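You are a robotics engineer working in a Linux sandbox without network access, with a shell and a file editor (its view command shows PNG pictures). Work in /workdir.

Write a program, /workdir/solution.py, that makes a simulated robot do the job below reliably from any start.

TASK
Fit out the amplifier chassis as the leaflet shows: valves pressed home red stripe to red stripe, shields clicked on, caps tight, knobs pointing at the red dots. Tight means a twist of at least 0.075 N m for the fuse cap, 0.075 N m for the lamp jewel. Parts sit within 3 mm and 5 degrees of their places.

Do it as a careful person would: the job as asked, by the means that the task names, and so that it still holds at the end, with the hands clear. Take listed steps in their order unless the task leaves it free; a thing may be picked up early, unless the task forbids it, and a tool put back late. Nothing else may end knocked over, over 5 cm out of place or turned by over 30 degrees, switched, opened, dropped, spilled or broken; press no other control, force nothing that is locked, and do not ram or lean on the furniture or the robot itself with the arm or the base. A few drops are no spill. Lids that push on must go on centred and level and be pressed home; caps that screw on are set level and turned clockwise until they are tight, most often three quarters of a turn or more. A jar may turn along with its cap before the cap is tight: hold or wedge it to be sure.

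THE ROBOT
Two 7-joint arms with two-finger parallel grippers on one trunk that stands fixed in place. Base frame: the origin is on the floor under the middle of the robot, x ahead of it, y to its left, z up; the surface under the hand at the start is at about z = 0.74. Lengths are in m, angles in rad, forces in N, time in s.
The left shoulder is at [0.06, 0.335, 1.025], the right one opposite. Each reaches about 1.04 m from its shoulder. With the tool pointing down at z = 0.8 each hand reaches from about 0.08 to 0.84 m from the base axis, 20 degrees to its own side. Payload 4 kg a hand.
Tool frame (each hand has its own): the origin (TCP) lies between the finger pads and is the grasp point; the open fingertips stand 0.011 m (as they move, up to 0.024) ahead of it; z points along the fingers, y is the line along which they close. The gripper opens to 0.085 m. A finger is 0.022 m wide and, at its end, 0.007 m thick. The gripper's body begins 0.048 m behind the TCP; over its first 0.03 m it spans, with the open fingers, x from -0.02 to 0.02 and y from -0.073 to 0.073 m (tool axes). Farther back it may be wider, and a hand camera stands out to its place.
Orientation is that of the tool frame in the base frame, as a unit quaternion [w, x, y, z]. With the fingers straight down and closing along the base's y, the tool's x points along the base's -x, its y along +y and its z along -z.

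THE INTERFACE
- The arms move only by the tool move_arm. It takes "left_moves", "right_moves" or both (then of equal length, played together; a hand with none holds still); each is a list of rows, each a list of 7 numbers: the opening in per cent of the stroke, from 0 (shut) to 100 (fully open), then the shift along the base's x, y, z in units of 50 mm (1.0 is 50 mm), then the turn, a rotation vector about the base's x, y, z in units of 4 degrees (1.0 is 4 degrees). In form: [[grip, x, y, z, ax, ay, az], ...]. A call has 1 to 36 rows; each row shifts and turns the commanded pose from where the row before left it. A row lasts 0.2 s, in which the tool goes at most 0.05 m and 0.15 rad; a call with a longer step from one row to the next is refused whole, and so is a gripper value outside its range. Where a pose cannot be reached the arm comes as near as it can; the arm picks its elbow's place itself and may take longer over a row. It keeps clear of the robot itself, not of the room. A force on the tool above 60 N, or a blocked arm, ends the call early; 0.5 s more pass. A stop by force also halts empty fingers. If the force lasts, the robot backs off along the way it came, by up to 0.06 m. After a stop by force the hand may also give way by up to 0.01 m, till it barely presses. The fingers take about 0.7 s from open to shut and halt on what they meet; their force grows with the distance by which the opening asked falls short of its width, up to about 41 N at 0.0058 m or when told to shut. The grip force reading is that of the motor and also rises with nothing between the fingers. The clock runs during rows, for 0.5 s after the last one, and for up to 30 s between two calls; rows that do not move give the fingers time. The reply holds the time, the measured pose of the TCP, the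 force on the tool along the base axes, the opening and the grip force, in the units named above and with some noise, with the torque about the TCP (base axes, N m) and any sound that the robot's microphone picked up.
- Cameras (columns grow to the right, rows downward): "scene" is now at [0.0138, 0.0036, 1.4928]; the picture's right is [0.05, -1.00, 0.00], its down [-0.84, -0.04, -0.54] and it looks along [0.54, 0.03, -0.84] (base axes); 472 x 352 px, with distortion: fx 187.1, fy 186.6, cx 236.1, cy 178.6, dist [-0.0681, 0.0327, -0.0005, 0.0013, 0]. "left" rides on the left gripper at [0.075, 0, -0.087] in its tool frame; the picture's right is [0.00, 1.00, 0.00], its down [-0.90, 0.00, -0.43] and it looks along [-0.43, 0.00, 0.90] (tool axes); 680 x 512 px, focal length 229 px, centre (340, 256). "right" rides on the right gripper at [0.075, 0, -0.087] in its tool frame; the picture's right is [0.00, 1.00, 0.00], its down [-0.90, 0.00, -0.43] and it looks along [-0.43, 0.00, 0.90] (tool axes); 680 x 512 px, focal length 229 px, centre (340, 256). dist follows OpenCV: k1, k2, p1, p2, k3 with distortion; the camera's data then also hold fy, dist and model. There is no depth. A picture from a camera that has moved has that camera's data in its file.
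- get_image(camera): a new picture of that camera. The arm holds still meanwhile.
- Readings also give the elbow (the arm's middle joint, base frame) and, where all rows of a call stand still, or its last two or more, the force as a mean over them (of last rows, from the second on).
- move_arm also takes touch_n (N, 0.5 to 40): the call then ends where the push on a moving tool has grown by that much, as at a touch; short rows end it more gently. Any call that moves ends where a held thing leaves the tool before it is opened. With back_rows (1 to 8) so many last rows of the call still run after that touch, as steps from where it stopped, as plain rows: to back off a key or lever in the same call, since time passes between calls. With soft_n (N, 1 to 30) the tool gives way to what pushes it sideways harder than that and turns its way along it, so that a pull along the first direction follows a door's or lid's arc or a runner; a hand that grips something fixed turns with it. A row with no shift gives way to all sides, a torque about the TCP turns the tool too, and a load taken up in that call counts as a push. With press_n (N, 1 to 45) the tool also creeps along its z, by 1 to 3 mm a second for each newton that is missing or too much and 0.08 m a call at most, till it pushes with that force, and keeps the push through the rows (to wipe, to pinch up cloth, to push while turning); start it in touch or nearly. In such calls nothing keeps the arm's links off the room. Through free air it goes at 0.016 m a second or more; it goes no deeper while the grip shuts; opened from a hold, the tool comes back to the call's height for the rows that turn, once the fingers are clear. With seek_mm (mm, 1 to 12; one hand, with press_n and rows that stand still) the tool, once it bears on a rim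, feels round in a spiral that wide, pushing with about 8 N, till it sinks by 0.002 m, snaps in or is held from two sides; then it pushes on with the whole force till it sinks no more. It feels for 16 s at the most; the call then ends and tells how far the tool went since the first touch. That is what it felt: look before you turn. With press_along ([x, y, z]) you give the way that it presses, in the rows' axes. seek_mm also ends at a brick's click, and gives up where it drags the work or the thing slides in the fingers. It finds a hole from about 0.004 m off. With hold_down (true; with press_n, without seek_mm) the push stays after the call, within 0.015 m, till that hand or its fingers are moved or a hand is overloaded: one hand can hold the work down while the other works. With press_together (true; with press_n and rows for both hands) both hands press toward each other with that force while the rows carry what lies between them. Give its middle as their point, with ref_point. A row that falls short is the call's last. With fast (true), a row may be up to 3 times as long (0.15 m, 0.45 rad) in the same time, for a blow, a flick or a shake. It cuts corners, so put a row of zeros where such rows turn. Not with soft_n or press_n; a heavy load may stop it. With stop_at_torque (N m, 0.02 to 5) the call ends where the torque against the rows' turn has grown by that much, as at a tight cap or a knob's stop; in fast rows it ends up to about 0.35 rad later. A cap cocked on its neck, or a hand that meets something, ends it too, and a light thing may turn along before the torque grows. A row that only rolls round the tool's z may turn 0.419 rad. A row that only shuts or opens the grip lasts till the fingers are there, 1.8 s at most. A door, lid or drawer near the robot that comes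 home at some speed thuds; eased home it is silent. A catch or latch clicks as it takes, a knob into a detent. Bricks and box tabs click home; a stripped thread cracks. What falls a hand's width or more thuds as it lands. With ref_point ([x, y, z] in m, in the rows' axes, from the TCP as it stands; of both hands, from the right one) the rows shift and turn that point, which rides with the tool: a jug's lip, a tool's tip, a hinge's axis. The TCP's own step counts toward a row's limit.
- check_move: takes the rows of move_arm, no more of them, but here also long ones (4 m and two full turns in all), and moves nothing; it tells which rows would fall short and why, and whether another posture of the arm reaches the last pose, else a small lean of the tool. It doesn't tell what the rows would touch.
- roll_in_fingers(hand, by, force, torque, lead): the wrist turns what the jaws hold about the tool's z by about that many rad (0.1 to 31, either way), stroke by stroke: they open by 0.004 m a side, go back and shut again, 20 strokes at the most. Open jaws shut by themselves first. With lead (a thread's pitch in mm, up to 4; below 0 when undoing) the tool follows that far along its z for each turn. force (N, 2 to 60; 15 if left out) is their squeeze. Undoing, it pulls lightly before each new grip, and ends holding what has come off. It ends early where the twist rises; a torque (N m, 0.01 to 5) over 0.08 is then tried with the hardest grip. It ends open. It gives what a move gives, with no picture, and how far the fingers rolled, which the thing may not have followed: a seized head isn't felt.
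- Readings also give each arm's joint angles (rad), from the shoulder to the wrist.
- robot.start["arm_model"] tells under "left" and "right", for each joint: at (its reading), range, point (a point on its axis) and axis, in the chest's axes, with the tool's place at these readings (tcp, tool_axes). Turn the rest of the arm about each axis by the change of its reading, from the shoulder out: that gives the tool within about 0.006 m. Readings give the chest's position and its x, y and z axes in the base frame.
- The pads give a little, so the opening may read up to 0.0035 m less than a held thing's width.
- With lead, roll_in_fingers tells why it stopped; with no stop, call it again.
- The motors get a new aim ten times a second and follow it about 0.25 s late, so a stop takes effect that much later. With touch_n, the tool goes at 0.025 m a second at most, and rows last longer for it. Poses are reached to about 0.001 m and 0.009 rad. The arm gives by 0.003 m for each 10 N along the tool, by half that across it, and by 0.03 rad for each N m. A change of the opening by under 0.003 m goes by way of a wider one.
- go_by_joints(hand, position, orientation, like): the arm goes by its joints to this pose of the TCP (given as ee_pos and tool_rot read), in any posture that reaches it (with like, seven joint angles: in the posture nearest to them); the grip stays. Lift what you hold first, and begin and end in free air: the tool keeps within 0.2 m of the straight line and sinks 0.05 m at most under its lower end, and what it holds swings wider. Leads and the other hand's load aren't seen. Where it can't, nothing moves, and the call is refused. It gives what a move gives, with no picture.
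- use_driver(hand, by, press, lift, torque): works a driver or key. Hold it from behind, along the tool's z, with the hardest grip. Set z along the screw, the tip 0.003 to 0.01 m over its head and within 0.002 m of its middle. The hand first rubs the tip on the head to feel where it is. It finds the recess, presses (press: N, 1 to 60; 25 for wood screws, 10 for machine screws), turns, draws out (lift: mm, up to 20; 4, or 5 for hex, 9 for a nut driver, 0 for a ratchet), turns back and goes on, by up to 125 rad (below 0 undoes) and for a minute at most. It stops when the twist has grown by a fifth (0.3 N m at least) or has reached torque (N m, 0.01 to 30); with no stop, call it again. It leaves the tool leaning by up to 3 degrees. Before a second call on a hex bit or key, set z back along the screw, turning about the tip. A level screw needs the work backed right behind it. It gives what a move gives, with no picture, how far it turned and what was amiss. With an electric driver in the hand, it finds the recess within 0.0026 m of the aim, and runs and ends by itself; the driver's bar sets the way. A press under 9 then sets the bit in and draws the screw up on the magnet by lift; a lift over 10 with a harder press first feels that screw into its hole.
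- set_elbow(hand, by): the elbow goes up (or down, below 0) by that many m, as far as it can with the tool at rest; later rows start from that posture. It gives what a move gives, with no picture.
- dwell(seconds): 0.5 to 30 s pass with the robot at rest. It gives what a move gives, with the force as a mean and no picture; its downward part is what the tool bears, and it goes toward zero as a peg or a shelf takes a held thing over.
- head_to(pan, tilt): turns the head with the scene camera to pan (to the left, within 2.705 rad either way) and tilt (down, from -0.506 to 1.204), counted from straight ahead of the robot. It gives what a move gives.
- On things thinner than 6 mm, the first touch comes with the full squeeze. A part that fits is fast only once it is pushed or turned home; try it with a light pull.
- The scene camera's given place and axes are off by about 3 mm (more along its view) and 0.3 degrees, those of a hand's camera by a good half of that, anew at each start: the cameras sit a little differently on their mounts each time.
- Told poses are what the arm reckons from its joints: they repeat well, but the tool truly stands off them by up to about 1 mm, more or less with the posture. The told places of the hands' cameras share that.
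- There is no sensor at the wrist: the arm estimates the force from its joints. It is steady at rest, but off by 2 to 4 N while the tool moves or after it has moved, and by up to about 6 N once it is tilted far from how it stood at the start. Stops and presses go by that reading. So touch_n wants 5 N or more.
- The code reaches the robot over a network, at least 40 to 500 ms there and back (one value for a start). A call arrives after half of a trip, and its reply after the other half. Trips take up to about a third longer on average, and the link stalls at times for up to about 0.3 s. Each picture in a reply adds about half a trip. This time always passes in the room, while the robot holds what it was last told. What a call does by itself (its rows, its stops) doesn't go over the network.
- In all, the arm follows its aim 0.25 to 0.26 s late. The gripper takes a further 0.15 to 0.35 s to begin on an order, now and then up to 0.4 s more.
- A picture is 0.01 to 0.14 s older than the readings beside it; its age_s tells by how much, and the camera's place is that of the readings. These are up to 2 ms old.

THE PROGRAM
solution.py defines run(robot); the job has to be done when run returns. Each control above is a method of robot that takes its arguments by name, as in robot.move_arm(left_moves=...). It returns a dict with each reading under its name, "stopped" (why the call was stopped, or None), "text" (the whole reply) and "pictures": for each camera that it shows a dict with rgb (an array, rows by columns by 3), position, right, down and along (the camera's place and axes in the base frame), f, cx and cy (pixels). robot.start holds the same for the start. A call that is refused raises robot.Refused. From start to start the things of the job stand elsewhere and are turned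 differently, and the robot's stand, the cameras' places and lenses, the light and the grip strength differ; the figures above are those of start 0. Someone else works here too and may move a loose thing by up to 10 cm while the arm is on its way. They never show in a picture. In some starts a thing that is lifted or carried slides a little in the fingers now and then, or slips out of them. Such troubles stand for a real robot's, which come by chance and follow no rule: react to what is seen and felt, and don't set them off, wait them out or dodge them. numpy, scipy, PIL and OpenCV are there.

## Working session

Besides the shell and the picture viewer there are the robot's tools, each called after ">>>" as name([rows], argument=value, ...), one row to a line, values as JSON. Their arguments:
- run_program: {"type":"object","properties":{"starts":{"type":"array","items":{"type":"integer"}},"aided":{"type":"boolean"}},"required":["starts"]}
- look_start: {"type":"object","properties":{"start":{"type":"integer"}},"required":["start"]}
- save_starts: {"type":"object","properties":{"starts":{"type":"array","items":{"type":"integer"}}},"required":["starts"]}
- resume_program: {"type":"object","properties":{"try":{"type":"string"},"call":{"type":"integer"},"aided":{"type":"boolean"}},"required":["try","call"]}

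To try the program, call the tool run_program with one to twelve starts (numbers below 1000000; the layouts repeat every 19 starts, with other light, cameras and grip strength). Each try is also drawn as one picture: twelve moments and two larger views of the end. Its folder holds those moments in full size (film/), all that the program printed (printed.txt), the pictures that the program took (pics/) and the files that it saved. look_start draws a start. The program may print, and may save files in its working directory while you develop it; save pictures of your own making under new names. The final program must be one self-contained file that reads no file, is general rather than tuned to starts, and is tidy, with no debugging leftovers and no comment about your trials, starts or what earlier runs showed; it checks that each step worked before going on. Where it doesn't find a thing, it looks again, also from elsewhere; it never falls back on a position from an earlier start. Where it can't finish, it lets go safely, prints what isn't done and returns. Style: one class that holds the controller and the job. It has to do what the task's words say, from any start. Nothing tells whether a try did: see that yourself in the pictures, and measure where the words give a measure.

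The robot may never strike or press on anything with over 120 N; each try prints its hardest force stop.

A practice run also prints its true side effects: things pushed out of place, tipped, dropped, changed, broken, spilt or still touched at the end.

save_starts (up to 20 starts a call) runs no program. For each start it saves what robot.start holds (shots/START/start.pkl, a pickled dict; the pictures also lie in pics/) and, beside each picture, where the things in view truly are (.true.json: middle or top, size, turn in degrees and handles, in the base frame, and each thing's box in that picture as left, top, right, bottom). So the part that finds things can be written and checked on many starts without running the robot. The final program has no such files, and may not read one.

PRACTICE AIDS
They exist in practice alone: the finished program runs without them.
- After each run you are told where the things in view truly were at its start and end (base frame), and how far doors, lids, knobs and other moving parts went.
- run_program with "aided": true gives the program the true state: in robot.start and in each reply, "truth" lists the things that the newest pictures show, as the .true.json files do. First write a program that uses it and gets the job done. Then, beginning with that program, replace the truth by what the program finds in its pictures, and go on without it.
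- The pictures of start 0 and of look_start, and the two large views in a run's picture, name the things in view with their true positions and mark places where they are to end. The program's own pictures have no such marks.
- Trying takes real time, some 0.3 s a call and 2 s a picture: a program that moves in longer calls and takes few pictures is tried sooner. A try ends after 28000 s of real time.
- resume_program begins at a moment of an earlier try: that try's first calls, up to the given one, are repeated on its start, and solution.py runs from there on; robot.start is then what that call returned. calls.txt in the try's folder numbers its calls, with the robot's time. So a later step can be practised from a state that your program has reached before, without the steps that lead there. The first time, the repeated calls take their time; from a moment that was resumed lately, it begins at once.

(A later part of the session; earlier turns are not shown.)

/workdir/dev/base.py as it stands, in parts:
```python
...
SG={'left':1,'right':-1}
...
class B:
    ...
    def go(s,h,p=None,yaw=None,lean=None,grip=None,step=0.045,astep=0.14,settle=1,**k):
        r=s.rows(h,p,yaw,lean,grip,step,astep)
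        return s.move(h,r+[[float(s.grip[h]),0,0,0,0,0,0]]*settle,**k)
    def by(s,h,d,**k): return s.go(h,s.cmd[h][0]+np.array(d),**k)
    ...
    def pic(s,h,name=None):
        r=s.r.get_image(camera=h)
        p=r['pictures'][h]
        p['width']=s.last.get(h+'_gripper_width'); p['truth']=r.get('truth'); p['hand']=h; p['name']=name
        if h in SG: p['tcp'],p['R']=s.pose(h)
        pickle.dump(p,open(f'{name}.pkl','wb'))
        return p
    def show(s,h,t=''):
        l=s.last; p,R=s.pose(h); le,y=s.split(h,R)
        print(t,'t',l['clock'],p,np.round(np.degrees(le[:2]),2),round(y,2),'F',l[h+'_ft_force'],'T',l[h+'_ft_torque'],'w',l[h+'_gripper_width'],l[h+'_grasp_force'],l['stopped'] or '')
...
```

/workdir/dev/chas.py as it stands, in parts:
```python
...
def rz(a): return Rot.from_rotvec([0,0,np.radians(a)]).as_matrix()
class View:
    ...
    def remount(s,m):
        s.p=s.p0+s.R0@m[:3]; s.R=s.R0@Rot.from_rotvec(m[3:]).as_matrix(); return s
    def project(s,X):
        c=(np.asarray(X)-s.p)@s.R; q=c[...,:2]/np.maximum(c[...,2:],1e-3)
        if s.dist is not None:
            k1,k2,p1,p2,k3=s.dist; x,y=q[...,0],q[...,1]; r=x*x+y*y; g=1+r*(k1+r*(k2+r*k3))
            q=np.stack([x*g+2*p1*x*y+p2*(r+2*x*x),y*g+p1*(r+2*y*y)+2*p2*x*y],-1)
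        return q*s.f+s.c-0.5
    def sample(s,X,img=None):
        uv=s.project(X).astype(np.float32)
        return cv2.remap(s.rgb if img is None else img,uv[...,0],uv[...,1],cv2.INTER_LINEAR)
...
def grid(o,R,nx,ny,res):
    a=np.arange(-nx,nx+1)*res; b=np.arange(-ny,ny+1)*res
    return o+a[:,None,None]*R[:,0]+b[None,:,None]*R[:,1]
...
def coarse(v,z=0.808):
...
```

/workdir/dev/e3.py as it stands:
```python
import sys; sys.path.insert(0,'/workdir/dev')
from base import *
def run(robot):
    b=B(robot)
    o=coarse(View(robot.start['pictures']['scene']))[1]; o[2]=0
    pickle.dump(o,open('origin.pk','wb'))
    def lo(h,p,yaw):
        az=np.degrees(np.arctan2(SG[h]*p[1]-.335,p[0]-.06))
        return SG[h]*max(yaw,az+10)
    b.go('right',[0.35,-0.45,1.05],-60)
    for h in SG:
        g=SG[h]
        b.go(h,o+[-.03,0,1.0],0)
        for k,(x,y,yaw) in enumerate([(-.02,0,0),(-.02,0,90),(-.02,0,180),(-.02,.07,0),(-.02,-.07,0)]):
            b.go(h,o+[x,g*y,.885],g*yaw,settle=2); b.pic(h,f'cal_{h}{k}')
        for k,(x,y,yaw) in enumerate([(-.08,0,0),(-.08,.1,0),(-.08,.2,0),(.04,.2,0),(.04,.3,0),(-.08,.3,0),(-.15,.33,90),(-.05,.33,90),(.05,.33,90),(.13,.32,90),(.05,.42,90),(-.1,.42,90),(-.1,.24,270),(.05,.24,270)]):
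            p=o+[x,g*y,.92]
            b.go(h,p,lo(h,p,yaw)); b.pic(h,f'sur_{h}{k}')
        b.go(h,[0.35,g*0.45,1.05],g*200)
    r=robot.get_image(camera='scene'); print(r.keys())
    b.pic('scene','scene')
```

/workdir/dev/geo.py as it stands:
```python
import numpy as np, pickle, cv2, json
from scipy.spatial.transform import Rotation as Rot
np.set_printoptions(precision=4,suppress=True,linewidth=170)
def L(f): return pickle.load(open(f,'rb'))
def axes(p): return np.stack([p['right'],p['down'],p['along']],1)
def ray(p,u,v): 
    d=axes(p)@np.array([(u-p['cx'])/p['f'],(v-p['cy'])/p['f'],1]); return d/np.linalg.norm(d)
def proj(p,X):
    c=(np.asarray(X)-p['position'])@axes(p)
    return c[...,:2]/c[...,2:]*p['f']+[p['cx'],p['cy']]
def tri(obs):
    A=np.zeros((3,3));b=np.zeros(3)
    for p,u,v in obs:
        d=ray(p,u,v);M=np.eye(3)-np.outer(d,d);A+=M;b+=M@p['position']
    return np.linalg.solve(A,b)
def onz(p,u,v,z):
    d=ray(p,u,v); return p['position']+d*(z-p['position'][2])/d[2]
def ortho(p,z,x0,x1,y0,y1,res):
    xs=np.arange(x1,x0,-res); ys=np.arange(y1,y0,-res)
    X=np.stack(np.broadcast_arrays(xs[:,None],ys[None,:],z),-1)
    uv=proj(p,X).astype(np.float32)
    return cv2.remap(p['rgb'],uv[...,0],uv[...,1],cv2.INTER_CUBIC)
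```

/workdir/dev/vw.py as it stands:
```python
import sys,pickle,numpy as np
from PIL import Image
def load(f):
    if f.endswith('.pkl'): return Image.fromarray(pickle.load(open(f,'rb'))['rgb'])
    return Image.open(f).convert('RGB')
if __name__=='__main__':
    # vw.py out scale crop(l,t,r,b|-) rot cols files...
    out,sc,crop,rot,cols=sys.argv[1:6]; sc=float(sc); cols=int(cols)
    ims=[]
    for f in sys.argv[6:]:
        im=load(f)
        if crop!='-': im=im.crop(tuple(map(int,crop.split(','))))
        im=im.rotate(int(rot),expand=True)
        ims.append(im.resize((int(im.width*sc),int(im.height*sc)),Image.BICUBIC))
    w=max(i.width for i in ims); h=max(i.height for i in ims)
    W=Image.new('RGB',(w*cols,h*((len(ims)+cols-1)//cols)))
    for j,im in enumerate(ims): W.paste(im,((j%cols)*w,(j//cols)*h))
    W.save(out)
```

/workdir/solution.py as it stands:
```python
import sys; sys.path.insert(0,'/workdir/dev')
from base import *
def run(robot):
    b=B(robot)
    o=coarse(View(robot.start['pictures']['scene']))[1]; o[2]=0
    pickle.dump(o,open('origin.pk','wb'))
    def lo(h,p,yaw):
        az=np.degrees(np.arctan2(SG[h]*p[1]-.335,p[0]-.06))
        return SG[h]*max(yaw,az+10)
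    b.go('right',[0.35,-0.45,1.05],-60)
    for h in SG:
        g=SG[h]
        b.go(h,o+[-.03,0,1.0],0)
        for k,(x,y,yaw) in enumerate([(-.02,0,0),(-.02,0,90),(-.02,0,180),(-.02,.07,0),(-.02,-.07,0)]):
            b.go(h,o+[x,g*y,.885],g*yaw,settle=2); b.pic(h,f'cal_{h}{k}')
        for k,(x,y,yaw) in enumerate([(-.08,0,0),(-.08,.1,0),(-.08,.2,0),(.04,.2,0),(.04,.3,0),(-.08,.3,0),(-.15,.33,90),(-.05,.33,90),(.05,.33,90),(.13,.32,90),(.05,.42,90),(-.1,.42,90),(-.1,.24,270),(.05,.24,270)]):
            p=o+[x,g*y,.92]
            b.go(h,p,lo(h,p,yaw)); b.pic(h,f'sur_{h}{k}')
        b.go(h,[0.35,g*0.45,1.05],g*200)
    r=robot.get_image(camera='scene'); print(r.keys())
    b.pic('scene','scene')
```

```bash
cd /workdir; cat runs/005_start*/printed.txt | cut -c1-200; cat >> dev/chas.py <<'EOF'
def soft(d,res): return np.clip(d/res+.5,0,1)
def pattern(kind,q,res):
    """Grey-level or redness pattern of a flat chassis mark at points q (relative to its centre)."""
    x,y=q[...,0],q[...,1]; r=np.hypot(x,y)
    if kind=='dot': return soft(.0018-r,res), r<.0045
    n,ring,hole,a0,lim=(9,.00595,.0009,-144,.0085) if kind=='noval' else (8,.00873,.0015,22.5,.0115)
    t=np.zeros_like(r)
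    for a in np.radians(a0+np.arange(n)*(36 if n==9 else 45)):
        t+=soft(hole-np.hypot(x-ring*np.cos(a),y-ring*np.sin(a)),res)
    if n==8: t+=soft(.004-r,res)+soft(.0012-abs(y),res)*soft(x+.0058,res)*soft(-.0038-x,res)
    t+=soft(.0009-abs(y),res)*soft(-(.0047 if n==9 else .0106)-x,res)*soft(x+(.0108 if n==9 else .016),res)
    return -np.minimum(t,1), r<lim+.0035
def peak(sc):
    i,j=np.unravel_index(sc.argmax(),sc.shape); d=[0.,0.]
    if 0<i<sc.shape[0]-1 and 0<j<sc.shape[1]-1:
        for k,(a,b) in enumerate(((sc[i-1,j],sc[i+1,j]),(sc[i,j-1],sc[i,j+1]))): d[k]=.5*(a-b)/(a+b-2*sc[i,j]-1e-9)
        return sc[i,j],np.array([i+d[0],j+d[1]])-(np.array(sc.shape)-1)/2
    return 0.,np.zeros(2)
def mark(v,kind,X,R,search=.005):
    res=.00025; n=int((.005 if kind=='dot' else .015)/res); m=int(search/res)
    im=v.sample(grid(X,R,n+m,n+m,res))
    im=(im[...,0]-im[...,1])/(im.mean(2)+10) if kind=='dot' else im[...,1]
    t,mask=pattern(kind,grid(np.zeros(3),np.eye(3),n,n,res),res)
    px=np.linalg.norm(X-v.p)/v.f[0]
    t=cv2.GaussianBlur(t.astype(np.float32),(0,0),.7*px/res)
    if kind!='dot': mask=np.hypot(*grid(np.zeros(3),np.eye(3),n,n,res)[...,:2].T).T<(.0105 if kind=='noval' else .014)
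    sc=np.nan_to_num(cv2.matchTemplate(np.ascontiguousarray(im),t,cv2.TM_CCOEFF_NORMED,mask=mask.astype(np.float32)),posinf=0,neginf=0)
    s,d=peak(sc)
    return s,X+R[:,:2]@d*res
MARKS=[('noval',(0,.126,.0115)),('noval',(0,.080,.0115)),('noval',(0,.034,.0115)),('octal',(0,-.016,.015)),('octal',(0,-.068,.015)),('octal',(0,-.122,.015))]+[('dot',(-.043,y,0)) for y in (.118,.072,.026,-.020)]
EOF
cat > dev/ba.py <<'EOF'
import sys,glob; sys.path.insert(0,'/workdir/dev')
from geo import L
from chas import *
from scipy.optimize import least_squares
np.set_printoptions(precision=2,suppress=True,linewidth=170)
G=np.array([m[1] for m in MARKS],float)
def collect(d,h):
    o=L(d+'/origin.pk')+[0,0,.795]
    V=[View(L(f'{d}/cal_{h}{k}.pkl')) for k in range(5)]
    e=[mark(V[0],'octal',o+G[i],np.eye(3),.012) for i in (3,4)]
    o=o+np.mean([x[1]-o-G[i] for x,i in zip(e,(3,4))],0)
    obs=[]
    for k,v in enumerate(V):
        for i,(kind,_) in enumerate(MARKS):
            s,X=mark(v,kind,o+G[i],np.eye(3),.007)
            if s>.75 and np.linalg.norm(v.project(X)-[340,180])<230: obs.append((k,i,v.project(X),s))
    return o,V,obs
def res(x,o,V,obs,G):
    for v in V: v.remount(x[:6])
    P=o+x[6:9]+G@rz(np.degrees(x[9])).T
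    return np.concatenate([(V[k].project(P[i])-uv) for k,i,uv,s in obs]+[x[:3]/.002*.2,x[3:6]/.003*.2])
if __name__=='__main__':
    D=[(d,h,*collect(d,h)) for d in sorted(glob.glob('runs/005_start*')) for h in ('left','right')]
    def allres(y):
        g=G+y[:30].reshape(10,3)
        return np.concatenate([res(y[30+10*j:40+10*j],*d[2:],g) for j,d in enumerate(D)]+[y[:30]*50])
    r=least_squares(allres,np.zeros(30+10*len(D)),loss='soft_l1',f_scale=.3,x_scale=1e-3,max_nfev=15)
    g=G+r.x[:30].reshape(10,3); print(g*1000)
    for j,d in enumerate(D):
        x=r.x[30+10*j:40+10*j]; e=res(x,*d[2:],g)[:-6].reshape(-1,2); v=d[3][0]; T=np.array([[0,-.9024,-.4309],[1,0,0],[0,-.4309,.9024]])
        print(d[0],d[1],len(e),'rms',np.round(np.sqrt((e**2).mean()),2),'tool off',T@x[:3]*1000,np.degrees(x[3:6]),(d[2]+x[6:9])*1000,np.round(np.degrees(x[9]),2), [np.round(np.sqrt((e[[o[0]==k for o in d[4]]]**2).mean()),2).item() for k in range(5)])
EOF
time python3 dev/ba.py
```

```text
dict_keys(['stopped', 'text', 'taken', 'truth', 'pictures'])
dict_keys(['stopped', 'text', 'taken', 'truth', 'pictures'])
dict_keys(['stopped', 'text', 'taken', 'truth', 'pictures'])
dict_keys(['stopped', 'text', 'taken', 'truth', 'pictures'])
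[[  -0.36  125.2    11.92]
 [  -0.29   80.22   11.88]
 [  -0.22   35.23   11.85]
 [  -0.14  -17.78   14.78]
 [  -0.09  -67.79   14.72]
 [  -0.02 -121.77   14.71]
 [ -42.83  118.14   -0.03]
 [ -42.75   72.15   -0.07]
 [ -42.68   26.17   -0.12]
 [ -42.62  -19.83   -0.14]]
runs/005_start0 left 47 rms 0.07 tool off [-1.02 -1.32 -0.48] [-0.05  0.02 -0.08] [514.53  -0.09 797.68] 0.05 [0.1, 0.05, 0.07, 0.06, 0.06]
runs/005_start0 right 47 rms 0.07 tool off [-0.34  0.21  0.24] [ 0.08  0.15 -0.05] [514.79  -0.3  794.98] -0.08 [0.07, 0.1, 0.07, 0.04, 0.07]
runs/005_start1 left 43 rms 0.08 tool off [-0.56 -1.5   0.04] [ 0.04  0.28 -0.4 ] [515.43  48.84 800.22] -0.08 [0.05, 0.08, 0.05, 0.12, 0.08]
runs/005_start1 right 47 rms 0.06 tool off [-1.08 -1.42  0.37] [ 0.05  0.24 -0.29] [515.21  48.22 797.  ] -0.19 [0.06, 0.05, 0.04, 0.08, 0.06]
runs/005_start2 left 39 rms 0.08 tool off [-1.79  1.09 -0.01] [ 0.02  0.06 -0.03] [415.74  -0.75 799.69] -0.17 [0.08, 0.08, 0.11, 0.07, 0.07]
runs/005_start2 right 47 rms 0.18 tool off [-0.99 -0.59  0.37] [ 0.05 -0.14 -0.12] [415.14  -0.98 797.23] -0.07 [0.07, 0.22, 0.21, 0.23, 0.06]
runs/005_start3 left 47 rms 0.11 tool off [-0.01  1.85 -0.29] [-0.16 -0.05  0.09] [465.2  -49.71 794.97] -0.11 [0.16, 0.08, 0.14, 0.06, 0.06]
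runs/005_start3 right 47 rms 0.12 tool off [-2.35 -0.82 -1.3 ] [ 0.12  0.06 -0.07] [465.57 -49.75 800.22] 0.03 [0.16, 0.08, 0.08, 0.11, 0.15]
real	0m8.611s
user	0m9.033s
sys	0m0.254s
```

```bash
cd /workdir; python3 - <<'EOF'
s=open('dev/e3.py').read()
s=s.replace("        for k,(x,y,yaw) in enumerate([(-.08,0,0)","        for k,l in enumerate([(.45,0,0),(-.45,0,0),(0,-.4,0)]):\n            b.go(h,o+[-.02,0,.885],0,lean=l,settle=2); b.pic(h,f'cal_{h}{k+5}')\n        b.go(h,o+[-.05,0,.92],0)\n        for k,(x,y,yaw) in enumerate([(-.08,0,0)")
s=s.replace("r=robot.get_image(camera='scene'); print(r.keys())","")
open('dev/e3.py','w').write(s)
s=open('dev/chas.py').read()
s=s[:s.index('MARKS=')]+"MARKS=[('noval',(0,y,.012)) for y in (.125,.08,.035)]+[('octal',(0,y,.015)) for y in (-.018,-.068,-.122)]+[('dot',(-.0425,y,0)) for y in (.118,.072,.026,-.020)]\n"
open('dev/chas.py','w').write(s)
s=open('dev/ba.py').read()
s=s.replace("for k in range(5)]\n    e=","for k in range(len(glob.glob(f'{d}/cal_{h}*')))]\n    e=").replace("for k in range(5)])","for k in range(len(d[3]))])").replace("runs/005_start*","runs/006_start*")
open('dev/ba.py','w').write(s)
EOF
cp dev/e3.py solution.py
```

```text
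(no output)
```

>>> run_program(starts=[4,5,6,7,8,9,10,11], aided=true)

```text
start 4: the program ran to its end; ended at 132 s after 96 calls; force stops 0; side effects: none; picture: runs/006_start4/film.png
truly, at the start (base frame, m): fuse middle [0.351, 0.277, 0.76], turned -92.0 degrees; pilot bulb middle [0.353, 0.34, 0.753], turned -61.0 degrees; fuse cap middle [0.455, -0.222, 0.749], turned 98.0 degrees; lamp jewel middle [0.339, -0.328, 0.751], turned 18.0 degrees; small valve middle [0.466, 0.222, 0.782], turned -127.0 degrees; small valve middle [0.448, 0.338, 0.769], turned -35.0 degrees; small valve middle [0.408, 0.224, 0.782], turned -72.0 degrees; valve shield middle [0.562, -0.217, 0.773], turned -88.0 degrees; valve shield middle [0.543, -0.303, 0.773], turned 48.0 degrees; valve shield middle [0.513, -0.195, 0.773], turned -114.0 degrees; power valve middle [0.526, 0.272, 0.787], turned -52.0 degrees; power valve middle [0.524, 0.22, 0.787], turned -147.0 degrees; rectifier valve middle [0.468, 0.274, 0.794], turned -67.0 degrees; amplifier knob middle [0.513, -0.25, 0.748], turned 91.0 degrees; amplifier knob middle [0.48, -0.288, 0.748], turned 1.0 degrees; amplifier knob middle [0.293, -0.179, 0.748], turned -179.0 degrees
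truly, at the end (base frame, m): fuse middle [0.351, 0.277, 0.76], turned -92.0 degrees; pilot bulb middle [0.353, 0.34, 0.753], turned -61.0 degrees; fuse cap middle [0.455, -0.222, 0.749], turned 98.0 degrees; lamp jewel middle [0.339, -0.328, 0.751], turned 18.0 degrees; small valve middle [0.466, 0.222, 0.782], turned -127.0 degrees; small valve middle [0.448, 0.338, 0.769], turned -35.0 degrees; small valve middle [0.408, 0.224, 0.782], turned -72.0 degrees; valve shield middle [0.562, -0.217, 0.773], turned -88.0 degrees; valve shield middle [0.543, -0.303, 0.773], turned 48.0 degrees; valve shield middle [0.513, -0.195, 0.773], turned -114.0 degrees; power valve middle [0.526, 0.272, 0.787], turned -52.0 degrees; power valve middle [0.524, 0.22, 0.787], turned -147.0 degrees; rectifier valve middle [0.468, 0.274, 0.794], turned -67.0 degrees; amplifier knob middle [0.513, -0.25, 0.748], turned 91.0 degrees; amplifier knob middle [0.48, -0.288, 0.748], turned 1.0 degrees; amplifier knob middle [0.293, -0.179, 0.748], turned -179.0 degrees

start 5: the program ran to its end; ended at 130 s after 96 calls; force stops 0; side effects: none; picture: runs/006_start5/film.png
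truly, at the start (base frame, m): fuse middle [0.391, 0.255, 0.76], turned -88.0 degrees; pilot bulb middle [0.32, 0.058, 0.753], turned 34.0 degrees; fuse cap middle [0.35, -0.116, 0.749], turned -40.0 degrees; lamp jewel middle [0.383, 0.109, 0.751], turned -14.0 degrees; small valve middle [0.509, 0.206, 0.782], turned -123.0 degrees; small valve middle [0.487, 0.352, 0.769], turned 36.0 degrees; small valve middle [0.451, 0.205, 0.782], turned -68.0 degrees; valve shield middle [0.694, -0.253, 0.773], turned 67.0 degrees; valve shield middle [0.627, -0.256, 0.773], turned -70.0 degrees; valve shield middle [0.574, -0.207, 0.773], turned -95.0 degrees; power valve middle [0.649, 0.253, 0.755], turned 82.0 degrees; power valve middle [0.567, 0.208, 0.787], turned -143.0 degrees; rectifier valve middle [0.727, 0.342, 0.757], turned -127.0 degrees; amplifier knob middle [0.507, -0.223, 0.748], turned -75.0 degrees; amplifier knob middle [0.403, -0.294, 0.748], turned 105.0 degrees; amplifier knob middle [0.459, -0.2, 0.748], turned 33.0 degrees
truly, at the end (base frame, m): fuse middle [0.391, 0.255, 0.76], turned -88.0 degrees; pilot bulb middle [0.32, 0.058, 0.753], turned 34.0 degrees; fuse cap middle [0.35, -0.116, 0.749], turned -40.0 degrees; lamp jewel middle [0.383, 0.109, 0.751], turned -14.0 degrees; small valve middle [0.509, 0.206, 0.782], turned -123.0 degrees; small valve middle [0.487, 0.352, 0.769], turned 36.0 degrees; small valve middle [0.451, 0.205, 0.782], turned -68.0 degrees; valve shield middle [0.694, -0.253, 0.773], turned 67.0 degrees; valve shield middle [0.627, -0.256, 0.773], turned -70.0 degrees; valve shield middle [0.574, -0.207, 0.773], turned -95.0 degrees; power valve middle [0.649, 0.253, 0.755], turned 82.0 degrees; power valve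 middle [0.567, 0.208, 0.787], turned -143.0 degrees; rectifier valve middle [0.727, 0.342, 0.757], turned -127.0 degrees; amplifier knob middle [0.507, -0.223, 0.748], turned -75.0 degrees; amplifier knob middle [0.403, -0.294, 0.748], turned 105.0 degrees; amplifier knob middle [0.459, -0.2, 0.748], turned 33.0 degrees

start 6: the program ran to its end; ended at 118 s after 96 calls; force stops 0; side effects: none; picture: runs/006_start6/film.png
truly, at the start (base frame, m): fuse middle [0.351, 0.249, 0.76], turned -89.0 degrees; pilot bulb middle [0.452, 0.349, 0.753], turned -38.0 degrees; fuse cap middle [0.331, -0.181, 0.749], turned 33.0 degrees; lamp jewel middle [0.282, -0.347, 0.751], turned 86.0 degrees; small valve middle [0.468, 0.199, 0.782], turned -124.0 degrees; small valve middle [0.435, 0.313, 0.769], turned 149.0 degrees; small valve middle [0.41, 0.198, 0.782], turned -69.0 degrees; valve shield middle [0.564, -0.212, 0.773], turned -101.0 degrees; valve shield middle [0.551, -0.287, 0.773], turned -85.0 degrees; valve shield middle [0.517, -0.199, 0.773], turned -94.0 degrees; power valve middle [0.607, 0.282, 0.781], turned -152.0 degrees; power valve middle [0.526, 0.199, 0.787], turned -144.0 degrees; rectifier valve middle [0.468, 0.251, 0.794], turned -64.0 degrees; amplifier knob middle [0.469, -0.221, 0.748], turned -118.0 degrees; amplifier knob middle [0.449, -0.303, 0.748], turned -122.0 degrees; amplifier knob middle [0.329, -0.101, 0.748], turned -8.0 degrees
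truly, at the end (base frame, m): fuse middle [0.351, 0.249, 0.76], turned -89.0 degrees; pilot bulb middle [0.452, 0.349, 0.753], turned -38.0 degrees; fuse cap middle [0.331, -0.181, 0.749], turned 33.0 degrees; lamp jewel middle [0.282, -0.347, 0.751], turned 86.0 degrees; small valve middle [0.468, 0.199, 0.782], turned -124.0 degrees; small valve middle [0.435, 0.313, 0.769], turned 149.0 degrees; small valve middle [0.41, 0.198, 0.782], turned -69.0 degrees; valve shield middle [0.564, -0.212, 0.773], turned -101.0 degrees; valve shield middle [0.551, -0.287, 0.773], turned -85.0 degrees; valve shield middle [0.517, -0.199, 0.773], turned -94.0 degrees; power valve middle [0.607, 0.282, 0.781], turned -152.0 degrees; power valve middle [0.526, 0.199, 0.787], turned -144.0 degrees; rectifier valve middle [0.468, 0.251, 0.794], turned -64.0 degrees; amplifier knob middle [0.469, -0.221, 0.748], turned -118.0 degrees; amplifier knob middle [0.449, -0.303, 0.748], turned -122.0 degrees; amplifier knob middle [0.329, -0.101, 0.748], turned -8.0 degrees

start 7: the program ran to its end; ended at 125 s after 96 calls; force stops 0; side effects: none; picture: runs/006_start7/film.png
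truly, at the start (base frame, m): fuse middle [0.34, 0.26, 0.76], turned -92.0 degrees; pilot bulb middle [0.539, 0.338, 0.745], turned 97.0 degrees; fuse cap middle [0.287, -0.153, 0.749], turned 112.0 degrees; lamp jewel middle [0.65, -0.3, 0.751], turned -8.0 degrees; small valve middle [0.455, 0.204, 0.782], turned -127.0 degrees; small valve middle [0.399, 0.258, 0.782], turned -32.0 degrees; small valve middle [0.397, 0.206, 0.782], turned -72.0 degrees; valve shield middle [0.554, -0.205, 0.773], turned -96.0 degrees; valve shield middle [0.525, -0.288, 0.773], turned 108.0 degrees; valve shield middle [0.508, -0.19, 0.773], turned -92.0 degrees; power valve middle [0.665, 0.295, 0.781], turned -53.0 degrees; power valve middle [0.513, 0.202, 0.787], turned -147.0 degrees; rectifier valve middle [0.48, 0.325, 0.757], turned 113.0 degrees; amplifier knob middle [0.325, -0.083, 0.748], turned -67.0 degrees; amplifier knob middle [0.476, -0.254, 0.748], turned -18.0 degrees; amplifier knob middle [0.383, -0.206, 0.748], turned -75.0 degrees
truly, at the end (base frame, m): fuse middle [0.34, 0.26, 0.76], turned -92.0 degrees; pilot bulb middle [0.539, 0.338, 0.745], turned 97.0 degrees; fuse cap middle [0.287, -0.153, 0.749], turned 112.0 degrees; lamp jewel middle [0.65, -0.3, 0.751], turned -8.0 degrees; small valve middle [0.455, 0.204, 0.782], turned -127.0 degrees; small valve middle [0.399, 0.258, 0.782], turned -32.0 degrees; small valve middle [0.397, 0.206, 0.782], turned -72.0 degrees; valve shield middle [0.554, -0.205, 0.773], turned -96.0 degrees; valve shield middle [0.525, -0.288, 0.773], turned 108.0 degrees; valve shield middle [0.508, -0.19, 0.773], turned -92.0 degrees; power valve middle [0.665, 0.295, 0.781], turned -53.0 degrees; power valve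 middle [0.513, 0.202, 0.787], turned -147.0 degrees; rectifier valve middle [0.48, 0.325, 0.757], turned 113.0 degrees; amplifier knob middle [0.325, -0.083, 0.748], turned -67.0 degrees; amplifier knob middle [0.476, -0.254, 0.748], turned -18.0 degrees; amplifier knob middle [0.383, -0.206, 0.748], turned -75.0 degrees

start 8: the program ran to its end; ended at 142 s after 96 calls; force stops 0; side effects: none; picture: runs/006_start8/film.png
truly, at the start (base frame, m): fuse middle [0.325, 0.216, 0.76], turned -90.0 degrees; pilot bulb middle [0.262, -0.056, 0.753], turned -112.0 degrees; fuse cap middle [0.269, -0.28, 0.749], turned -83.0 degrees; lamp jewel middle [0.236, -0.143, 0.751], turned 154.0 degrees; small valve middle [0.442, 0.164, 0.782], turned -125.0 degrees; small valve middle [0.31, 0.295, 0.751], turned -156.0 degrees; small valve middle [0.384, 0.164, 0.782], turned -70.0 degrees; valve shield middle [0.516, -0.259, 0.773], turned 171.0 degrees; valve shield middle [0.501, -0.319, 0.773], turned -57.0 degrees; valve shield middle [0.464, -0.263, 0.773], turned -95.0 degrees; power valve middle [0.625, 0.238, 0.781], turned 155.0 degrees; power valve middle [0.5, 0.164, 0.787], turned -145.0 degrees; rectifier valve middle [0.442, 0.216, 0.794], turned -65.0 degrees; amplifier knob middle [0.298, -0.161, 0.748], turned -78.0 degrees; amplifier knob middle [0.446, -0.329, 0.748], turned 49.0 degrees; amplifier knob middle [0.329, -0.251, 0.748], turned -90.0 degrees
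truly, at the end (base frame, m): fuse middle [0.325, 0.216, 0.76], turned -90.0 degrees; pilot bulb middle [0.262, -0.056, 0.753], turned -112.0 degrees; fuse cap middle [0.269, -0.28, 0.749], turned -83.0 degrees; lamp jewel middle [0.236, -0.143, 0.751], turned 154.0 degrees; small valve middle [0.442, 0.164, 0.782], turned -125.0 degrees; small valve middle [0.31, 0.295, 0.751], turned -156.0 degrees; small valve middle [0.384, 0.164, 0.782], turned -70.0 degrees; valve shield middle [0.516, -0.259, 0.773], turned 171.0 degrees; valve shield middle [0.501, -0.319, 0.773], turned -57.0 degrees; valve shield middle [0.464, -0.263, 0.773], turned -95.0 degrees; power valve middle [0.625, 0.238, 0.781], turned 155.0 degrees; power valve middle [0.5, 0.164, 0.787], turned -145.0 degrees; rectifier valve middle [0.442, 0.216, 0.794], turned -65.0 degrees; amplifier knob middle [0.298, -0.161, 0.748], turned -78.0 degrees; amplifier knob middle [0.446, -0.329, 0.748], turned 49.0 degrees; amplifier knob middle [0.329, -0.251, 0.748], turned -90.0 degrees

start 9: the program ran to its end; ended at 132 s after 96 calls; force stops 0; side effects: none; picture: runs/006_start9/film.png
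truly, at the start (base frame, m): pilot bulb middle [0.329, 0.013, 0.753], turned -54.0 degrees; fuse cap middle [0.337, -0.081, 0.749], turned 1.0 degrees; lamp jewel middle [0.369, -0.312, 0.751], turned -39.0 degrees; small valve middle [0.498, 0.227, 0.782], turned -132.0 degrees; small valve middle [0.447, 0.286, 0.782], turned -37.0 degrees; small valve middle [0.435, 0.2, 0.769], turned -18.0 degrees; valve shield middle [0.61, -0.212, 0.773], turned -90.0 degrees; valve shield middle [0.769, -0.286, 0.773], turned -120.0 degrees; valve shield middle [0.558, -0.225, 0.773], turned -93.0 degrees; power valve middle [0.694, 0.276, 0.781], turned -116.0 degrees; power valve middle [0.556, 0.22, 0.787], turned -152.0 degrees; rectifier valve middle [0.504, 0.279, 0.794], turned -72.0 degrees; amplifier knob middle [0.384, -0.098, 0.748], turned -56.0 degrees; amplifier knob middle [0.495, -0.308, 0.748], turned 7.0 degrees; amplifier knob middle [0.33, -0.151, 0.748], turned -19.0 degrees; amplifier knob middle [0.411, -0.304, 0.748], turned 177.0 degrees
truly, at the end (base frame, m): fuse middle [0.388, 0.293, 0.76], turned -97.0 degrees; pilot bulb middle [0.329, 0.013, 0.753], turned -54.0 degrees; fuse cap middle [0.337, -0.081, 0.749], turned 1.0 degrees; lamp jewel middle [0.369, -0.312, 0.751], turned -39.0 degrees; small valve middle [0.498, 0.227, 0.782], turned -132.0 degrees; small valve middle [0.447, 0.286, 0.782], turned -37.0 degrees; small valve middle [0.435, 0.2, 0.769], turned -18.0 degrees; valve shield middle [0.61, -0.212, 0.773], turned -90.0 degrees; valve shield middle [0.769, -0.286, 0.773], turned -120.0 degrees; valve shield middle [0.558, -0.225, 0.773], turned -93.0 degrees; power valve middle [0.694, 0.276, 0.781], turned -116.0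 degrees; power valve middle [0.556, 0.22, 0.787], turned -152.0 degrees; rectifier valve middle [0.504, 0.279, 0.794], turned -72.0 degrees; amplifier knob middle [0.384, -0.098, 0.748], turned -56.0 degrees; amplifier knob middle [0.495, -0.308, 0.748], turned 7.0 degrees; amplifier knob middle [0.33, -0.151, 0.748], turned -19.0 degrees

start 10: the program ran to its end; ended at 142 s after 96 calls; force stops 0; side effects: none; picture: runs/006_start10/film.png
truly, at the start (base frame, m): fuse middle [0.425, 0.266, 0.76], turned -90.0 degrees; pilot bulb middle [0.37, -0.126, 0.753], turned -5.0 degrees; fuse cap middle [0.405, -0.141, 0.749], turned 2.0 degrees; lamp jewel middle [0.344, 0.092, 0.751], turned 53.0 degrees; small valve middle [0.542, 0.214, 0.782], turned -125.0 degrees; small valve middle [0.45, 0.313, 0.769], turned 72.0 degrees; small valve middle [0.411, 0.136, 0.75], turned -4.0 degrees; valve shield middle [0.66, -0.237, 0.773], turned -91.0 degrees; valve shield middle [0.707, -0.26, 0.773], turned -81.0 degrees; valve shield middle [0.583, -0.222, 0.773], turned -103.0 degrees; power valve middle [0.606, 0.324, 0.781], turned 153.0 degrees; power valve middle [0.6, 0.214, 0.787], turned -145.0 degrees; rectifier valve middle [0.542, 0.266, 0.794], turned -65.0 degrees; amplifier knob middle [0.473, -0.23, 0.748], turned -121.0 degrees; amplifier knob middle [0.522, -0.306, 0.748], turned 138.0 degrees; amplifier knob middle [0.426, -0.25, 0.748], turned -118.0 degrees
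truly, at the end (base frame, m): fuse middle [0.425, 0.266, 0.76], turned -90.0 degrees; pilot bulb middle [0.37, -0.126, 0.753], turned -5.0 degrees; fuse cap middle [0.405, -0.141, 0.749], turned 2.0 degrees; lamp jewel middle [0.344, 0.092, 0.751], turned 53.0 degrees; small valve middle [0.542, 0.214, 0.782], turned -125.0 degrees; small valve middle [0.45, 0.313, 0.769], turned 72.0 degrees; small valve middle [0.411, 0.136, 0.75], turned -4.0 degrees; valve shield middle [0.66, -0.237, 0.773], turned -91.0 degrees; valve shield middle [0.707, -0.26, 0.773], turned -81.0 degrees; valve shield middle [0.583, -0.222, 0.773], turned -103.0 degrees; power valve middle [0.606, 0.324, 0.781], turned 153.0 degrees; power valve middle [0.6, 0.214, 0.787], turned -145.0 degrees; rectifier valve middle [0.542, 0.266, 0.794], turned -65.0 degrees; amplifier knob middle [0.473, -0.23, 0.748], turned -121.0 degrees; amplifier knob middle [0.522, -0.306, 0.748], turned 138.0 degrees; amplifier knob middle [0.426, -0.25, 0.748], turned -118.0 degrees

start 11: the program ran to its end; ended at 130 s after 96 calls; force stops 0; side effects: none; picture: runs/006_start11/film.png
truly, at the start (base frame, m): fuse middle [0.326, 0.238, 0.76], turned -94.0 degrees; pilot bulb middle [0.614, 0.24, 0.753], turned 65.0 degrees; fuse cap middle [0.285, -0.188, 0.749], turned -68.0 degrees; lamp jewel middle [0.317, -0.265, 0.751], turned -30.0 degrees; small valve middle [0.439, 0.178, 0.782], turned -129.0 degrees; small valve middle [0.41, 0.31, 0.757], turned -110.0 degrees; small valve middle [0.381, 0.182, 0.782], turned -74.0 degrees; valve shield middle [0.558, -0.251, 0.773], turned -91.0 degrees; valve shield middle [0.501, -0.33, 0.773], turned 94.0 degrees;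 valve shield middle [0.507, -0.278, 0.773], turned 4.0 degrees; power valve middle [0.662, 0.234, 0.781], turned 40.0 degrees; power valve middle [0.497, 0.173, 0.787], turned -149.0 degrees; rectifier valve middle [0.443, 0.229, 0.794], turned -69.0 degrees; amplifier knob middle [0.342, -0.195, 0.748], turned -22.0 degrees; amplifier knob middle [0.342, -0.335, 0.748], turned -105.0 degrees; amplifier knob middle [0.376, -0.262, 0.748], turned 20.0 degrees
truly, at the end (base frame, m): fuse middle [0.326, 0.238, 0.76], turned -94.0 degrees; pilot bulb middle [0.614, 0.24, 0.753], turned 65.0 degrees; fuse cap middle [0.285, -0.188, 0.749], turned -68.0 degrees; lamp jewel middle [0.317, -0.265, 0.751], turned -30.0 degrees; small valve middle [0.439, 0.178, 0.782], turned -129.0 degrees; small valve middle [0.41, 0.31, 0.757], turned -110.0 degrees; small valve middle [0.381, 0.182, 0.782], turned -74.0 degrees; valve shield middle [0.558, -0.251, 0.773], turned -91.0 degrees; valve shield middle [0.501, -0.33, 0.773], turned 94.0 degrees; valve shield middle [0.507, -0.278, 0.773], turned 4.0 degrees; power valve middle [0.662, 0.234, 0.781], turned 40.0 degrees; power valve middle [0.497, 0.173, 0.787], turned -149.0 degrees; rectifier valve middle [0.443, 0.229, 0.794], turned -69.0 degrees; amplifier knob middle [0.342, -0.195, 0.748], turned -22.0 degrees; amplifier knob middle [0.342, -0.335, 0.748], turned -105.0 degrees; amplifier knob middle [0.376, -0.262, 0.748], turned 20.0 degrees
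```

```bash
cd /workdir; cat runs/006*/printed.txt | cut -c1-250; python3 dev/ba.py
```

```text
[[  -0.04  124.97   11.93]
 [  -0.02   80.     11.96]
 [  -0.01   35.     11.97]
 [   0.01  -17.99   14.96]
 [  -0.02  -67.99   14.98]
 [  -0.04 -121.92   15.01]
 [ -42.49  117.94    0.05]
 [ -42.46   71.98    0.02]
 [ -42.46   26.      0.04]
 [ -42.47  -19.99    0.08]]
runs/006_start10 left 73 rms 0.17 tool off [-0.05 -1.3   2.21] [-0.05 -0.04 -0.07] [516.1   -0.88 797.65] -0.11 [0.15, 0.12, 0.11, 0.1, 0.11, 0.12, 0.11, 0.35]
runs/006_start10 right 73 rms 0.09 tool off [-1.62 -0.83  1.26] [-0.07 -0.13 -0.13] [515.29  -0.49 796.02] -0.08 [0.12, 0.08, 0.09, 0.05, 0.06, 0.09, 0.08, 0.1]
runs/006_start11 left 73 rms 0.13 tool off [-2.41  0.07  0.38] [ 0.01 -0.02 -0.2 ] [463.94 -50.14 796.8 ] -0.01 [0.13, 0.07, 0.06, 0.04, 0.07, 0.11, 0.25, 0.2]
runs/006_start11 right 73 rms 0.24 tool off [-3.07  0.05  0.36] [-0.06  0.24  0.07] [464.13 -50.29 796.42] -0.03 [0.28, 0.15, 0.15, 0.14, 0.09, 0.32, 0.11, 0.42]
runs/006_start4 left 73 rms 0.19 tool off [-2.79 -0.94  2.37] [ 0.25  0.09 -0.27] [464.33  -1.1  796.17] 0.06 [0.15, 0.2, 0.18, 0.22, 0.11, 0.13, 0.17, 0.3]
runs/006_start4 right 73 rms 0.13 tool off [ 2.02 -0.92 -1.13] [-0.09 -0.12 -0.05] [465.13  -0.19 796.28] 0.04 [0.17, 0.12, 0.13, 0.09, 0.12, 0.09, 0.14, 0.14]
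runs/006_start5 left 63 rms 0.1 tool off [-0.57  2.97  1.82] [-0.19  0.05  0.1 ] [515.7   -0.   797.04] -0.03 [0.05, 0.17, 0.15, 0.06, 0.09, 0.07, 0.09, 0.11]
runs/006_start5 right 72 rms 0.14 tool off [0.1  0.74 0.45] [ 0.12  0.11 -0.06] [514.8   -0.35 795.59] -0.07 [0.08, 0.06, 0.1, 0.2, 0.07, 0.16, 0.09, 0.26]
runs/006_start6 left 71 rms 0.19 tool off [0.79 1.93 1.6 ] [-0.15 -0.19  0.38] [465.77  -0.79 797.65] -0.01 [0.12, 0.05, 0.24, 0.28, 0.11, 0.23, 0.29, 0.08]
runs/006_start6 right 72 rms 0.15 tool off [-1.51  0.25 -1.45] [ 0.19  0.11 -0.23] [466.01   0.04 795.91] 0.2 [0.12, 0.2, 0.15, 0.16, 0.09, 0.17, 0.09, 0.17]
runs/006_start7 left 72 rms 0.17 tool off [-0.31  1.69  0.58] [ 0.19 -0.16 -0.1 ] [465.72   0.69 797.34] -0.02 [0.14, 0.17, 0.21, 0.12, 0.16, 0.13, 0.17, 0.24]
runs/006_start7 right 72 rms 0.19 tool off [ 3.33  1.73 -1.74] [-0.25  0.05 -0.09] [466.52  -0.2  796.17] 0.01 [0.09, 0.13, 0.21, 0.25, 0.21, 0.11, 0.21, 0.26]
runs/006_start8 left 72 rms 0.33 tool off [-1.36 -1.04  1.01] [ 0.15  0.01 -0.05] [415.01 -51.11 797.95] -0.38 [0.14, 0.23, 0.18, 0.4, 0.29, 0.41, 0.57, 0.31]
runs/006_start8 right 73 rms 0.15 tool off [-3.03  0.76  0.4 ] [ 0.07 -0.07  0.12] [414.69 -50.94 796.42] -0.11 [0.07, 0.13, 0.16, 0.2, 0.11, 0.18, 0.26, 0.09]
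runs/006_start9 left 72 rms 0.16 tool off [-0.33  0.15  1.11] [-0.11  0.05 -0.05] [514.23  -0.53 797.5 ] -0.15 [0.11, 0.21, 0.15, 0.18, 0.18, 0.16, 0.06, 0.14]
runs/006_start9 right 72 rms 0.1 tool off [ 0.07  0.26 -0.17] [-0.05  0.19 -0.1 ] [514.64   0.39 796.34] 0.04 [0.08, 0.08, 0.1, 0.08, 0.09, 0.12, 0.16, 0.1]
```

```bash
cd /workdir
cat >> dev/base.py <<'EOF'
from scipy.optimize import least_squares
G=np.array([m[1] for m in MARKS],float)
def calibrate(b,h,o):
    g=SG[h]; V=[]
    b.go(h,o+[-.03,0,.2],0)
    for x,y,yaw,l in [(-.02,0,0,(0,0,0)),(-.02,.07,90,(0,0,0)),(-.02,0,180,(0,0,0)),(-.02,-.07,0,(0,0,0)),(-.02,0,0,(.45,0,0)),(-.02,0,0,(-.45,0,0))]:
        b.go(h,o+[x,g*y,.09],g*yaw,lean=l,settle=2); V.append(View(b.pic(h,f'cal_{h}{len(V)}')))
    b.go(h,o+[-.05,0,.15],0)
    e=[mark(V[0],'octal',o+G[i],np.eye(3),.012) for i in (3,4)]
    o=o+np.mean([x[1]-o-G[i] for x,i in zip(e,(3,4))],0); obs=[]
    for k,v in enumerate(V):
        for i,(kind,_) in enumerate(MARKS):
            s,X=mark(v,kind,o+G[i],np.eye(3),.007)
            if s>.75 and np.linalg.norm(v.project(X)-[340,180])<230: obs.append((k,i,v.project(X),s))
    def res(x):
        for v in V: v.remount(x[:6])
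        P=o+x[6:9]+G@rz(np.degrees(x[9])).T
        return np.concatenate([(V[k].project(P[i])-uv) for k,i,uv,s in obs]+[x[:3]/.002*.2,x[3:6]/.003*.2])
    x=least_squares(res,np.zeros(10),loss='soft_l1',f_scale=.3,x_scale=1e-3).x
    print(h,'mount',x[:6],'origin',o+x[6:9],np.degrees(x[9]))
    return x[:6],o+x[6:9]
EOF
cat > dev/e4.py <<'EOF'
import sys; sys.path.insert(0,'/workdir/dev')
from base import *
def run(robot):
    b=B(robot)
    o=coarse(View(robot.start['pictures']['scene']))[1]; o[2]=.796
    b.go('left',[0.35,0.45,1.05],60); C={}
    for h in ('right','left'):
        C[h]=calibrate(b,h,o); oo=C[h][1]
        for w in (0,30,100):
            b.go(h,oo+[-.03,-.045*0+.003,.06],90*SG[h],grip=w) if w<100 else b.go(h,[.36,0.05,.80],0,grip=w)
            if w==30: b.go(h,[.36,0.05,.86],0); b.go(h,[.36,0.05,.80],0)
            z=(oo[2]+.024 if w==0 else .74+.024 if w==30 else .751)
            p=b.cmd[h][0].copy(); p[2]=z+.003; b.go(h,p,settle=3); b.show(h,f'w{w}')
            for k in range(5):
                b.by(h,[0,0,-.0012],settle=3); b.show(h,'  ')
            b.by(h,[0,0,.06])
        b.go(h,[0.35,SG[h]*0.45,1.05],60*SG[h],grip=100)
    pickle.dump(C,open('/workdir/dev/C0.pk','wb')); pickle.dump(C,open('C0.pk','wb'))
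EOF
cp dev/e4.py solution.py
```

```text
(no output)
```

>>> run_program(starts=[0])

```text
start 0: the program ran to its end; ended at 149 s after 83 calls; force stops 0; side effects: none; picture: runs/007_start0/film.png
truly, at the start (base frame, m): fuse middle [0.36, 0.288, 0.76], turned -96.0 degrees; pilot bulb middle [0.331, 0.006, 0.753], turned -172.0 degrees; fuse cap middle [0.329, -0.244, 0.749], turned -155.0 degrees; lamp jewel middle [0.387, -0.133, 0.751], turned 12.0 degrees; small valve middle [0.471, 0.223, 0.782], turned -131.0 degrees; small valve middle [0.419, 0.281, 0.782], turned -36.0 degrees; small valve middle [0.413, 0.23, 0.782], turned -76.0 degrees; valve shield middle [0.728, -0.268, 0.773], turned -94.0 degrees; valve shield middle [0.617, -0.303, 0.773], turned 28.0 degrees; valve shield middle [0.612, -0.249, 0.773], turned 105.0 degrees; power valve middle [0.65, 0.306, 0.781], turned -165.0 degrees; power valve middle [0.528, 0.217, 0.787], turned -151.0 degrees; rectifier valve middle [0.476, 0.275, 0.794], turned -71.0 degrees; amplifier knob middle [0.489, -0.204, 0.748], turned -55.0 degrees; amplifier knob middle [0.534, -0.195, 0.748], turned -132.0 degrees; amplifier knob middle [0.422, -0.249, 0.748], turned -169.0 degrees
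truly, at the end (base frame, m): pilot bulb middle [0.331, 0.006, 0.753], turned -172.0 degrees; fuse cap middle [0.329, -0.244, 0.749], turned -155.0 degrees; lamp jewel middle [0.387, -0.133, 0.751], turned 12.0 degrees; small valve middle [0.471, 0.223, 0.782], turned -131.0 degrees; small valve middle [0.419, 0.281, 0.782], turned -36.0 degrees; small valve middle [0.413, 0.23, 0.782], turned -76.0 degrees; valve shield middle [0.728, -0.268, 0.773], turned -94.0 degrees; valve shield middle [0.617, -0.303, 0.773], turned 28.0 degrees; valve shield middle [0.612, -0.249, 0.773], turned 105.0 degrees; power valve middle [0.65, 0.306, 0.781], turned -165.0 degrees; power valve middle [0.528, 0.217, 0.787], turned -151.0 degrees; rectifier valve middle [0.476, 0.275, 0.794], turned -71.0 degrees; amplifier knob middle [0.489, -0.204, 0.748], turned -55.0 degrees; amplifier knob middle [0.534, -0.195, 0.748], turned -132.0 degrees; amplifier knob middle [0.422, -0.249, 0.748], turned -169.0 degrees; amplifier knob middle [0.4, -0.175, 0.748], turned 20.0 degrees
 [-0.09, -0.19, -0.13] w 0.0852 0.1 
   t 65.9 [0.3597 0.0494 0.7515] [ 0.11 -0.11] -0.11 F [-1.3, 0.4, -0.9] T [-0.02, -0.14, -0.12] w 0.0852 0.0 
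   t 67.4 [0.3597 0.0496 0.751 ] [0. 0.] -0.11 F [-1.2, 0.7, 3.3] T [-0.13, -0.05, -0.14] w 0.0852 0.2 
   t 69.0 [0.3597 0.0496 0.751 ] [-0.   -0.11] -0.11 F [-1.4, 0.0, 6.1] T [-0.09, -0.01, -0.14] w 0.0852 0.7 
   t 70.5 [0.3597 0.0496 0.751 ] [-0.   -0.11] -0.11 F [-1.4, -0.8, 7.5] T [-0.08, 0.06, -0.12] w 0.0856 0.6 
left mount [-0.001   0.0011  0.0003  0.0007 -0.0015  0.0007] origin [0.5144 0.     0.7968] -0.022679077718864182
w0 t 107.3 [0.4839 0.0044 0.824 ] [ 0.16 -0.  ] 89.92 F [-0.9, -1.4, 1.6] T [0.01, -0.33, -0.1] w 0.0 32.6 
   t 108.9 [0.484  0.0042 0.8228] [ 0.16 -0.  ] 89.92 F [-1.0, -0.9, 1.8] T [0.01, -0.3, -0.1] w 0.0 33.2 
   t 110.4 [0.4842 0.0041 0.8221] [ 0.08 -0.08] 89.92 F [-2.4, -1.4, 1.3] T [0.03, -0.44, -0.03] w 0.0 33.2 
   t 112.0 [0.4842 0.004  0.8199] [ 0.16 -0.  ] 89.92 F [-0.8, -0.8, 2.2] T [0.02, -0.23, 0.02] w 0.0 32.9 
   t 113.5 [0.4845 0.0037 0.8197] [ 0.08 -0.08] 89.92 F [0.3, -1.6, 4.1] T [0.01, -0.27, -0.02] w 0.0 30.6 
   t 115.0 [0.4844 0.0038 0.8197] [ 0.08 -0.08] 89.92 F [-0.3, -1.0, 6.2] T [0.05, -0.19, -0.06] w 0.0 31.4 
w30 t 123.8 [0.3592 0.0512 0.7669] [0.   0.11] 0.0 F [-1.6, -0.6, 1.2] T [-0.12, -0.45, -0.07] w 0.026 0.1 
   t 125.3 [0.3592 0.0512 0.7664] [0.   0.11] 0.0 F [-1.9, -1.5, 2.1] T [-0.01, -0.44, -0.09] w 0.026 0.1 
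   t 126.9 [0.3593 0.051  0.765 ] [0.   0.11] 0.0 F [-1.9, -1.7, 1.3] T [-0.06, -0.46, -0.17] w 0.026 0.2 
   t 128.4 [0.3595 0.051  0.764 ] [0.   0.11] 0.0 F [-1.2, -1.6, 2.2] T [0.04, -0.35, 0.0] w 0.026 0.0 
   t 129.9 [0.3598 0.0509 0.7638] [0. 0.] 0.0 F [-0.4, -1.5, 4.2] T [-0.03, -0.36, 0.06] w 0.026 0.0 
   t 131.5 [0.3598 0.0509 0.7637] [0. 0.] 0.0 F [-0.8, -1.0, 7.3] T [-0.02, -0.3, 0.07] w 0.026 0.0 
w100 t 136.2 [0.3592 0.0509 0.7544] [0.11 0.23] 0.0 F [-1.0, -1.1, 2.1] T [0.0, -0.39, -0.1] w 0.0852 0.0 
   t 137.8 [0.3595 0.0509 0.7531] [0.11 0.23] 0.0 F [-1.1, -1.6, 1.2] T [0.16, -0.43, -0.02] w 0.0852 0.0 
   t 139.3 [0.3594 0.051  0.7521] [0.11 0.23] 0.0 F [-1.5, -2.1, 1.1] T [0.26, -0.49, 0.0] w 0.0852 0.1 
   t 140.8 [0.3595 0.0508 0.7512] [0.11 0.23] 0.0 F [-0.3, -2.1, 0.9] T [0.13, -0.35, 0.03] w 0.0852 0.2 
   t 142.4 [0.3597 0.0507 0.7507] [0.   0.23] 0.0 F [-0.9, -1.8, 4.4] T [0.03, -0.42, 0.02] w 0.0852 0.3 
   t 144.0 [0.3597 0.0507 0.7507] [0.   0.11] -0.0 F [-1.4, -1.7, 7.3] T [0.17, -0.4, 0.05] w 0.0852 0.0
```

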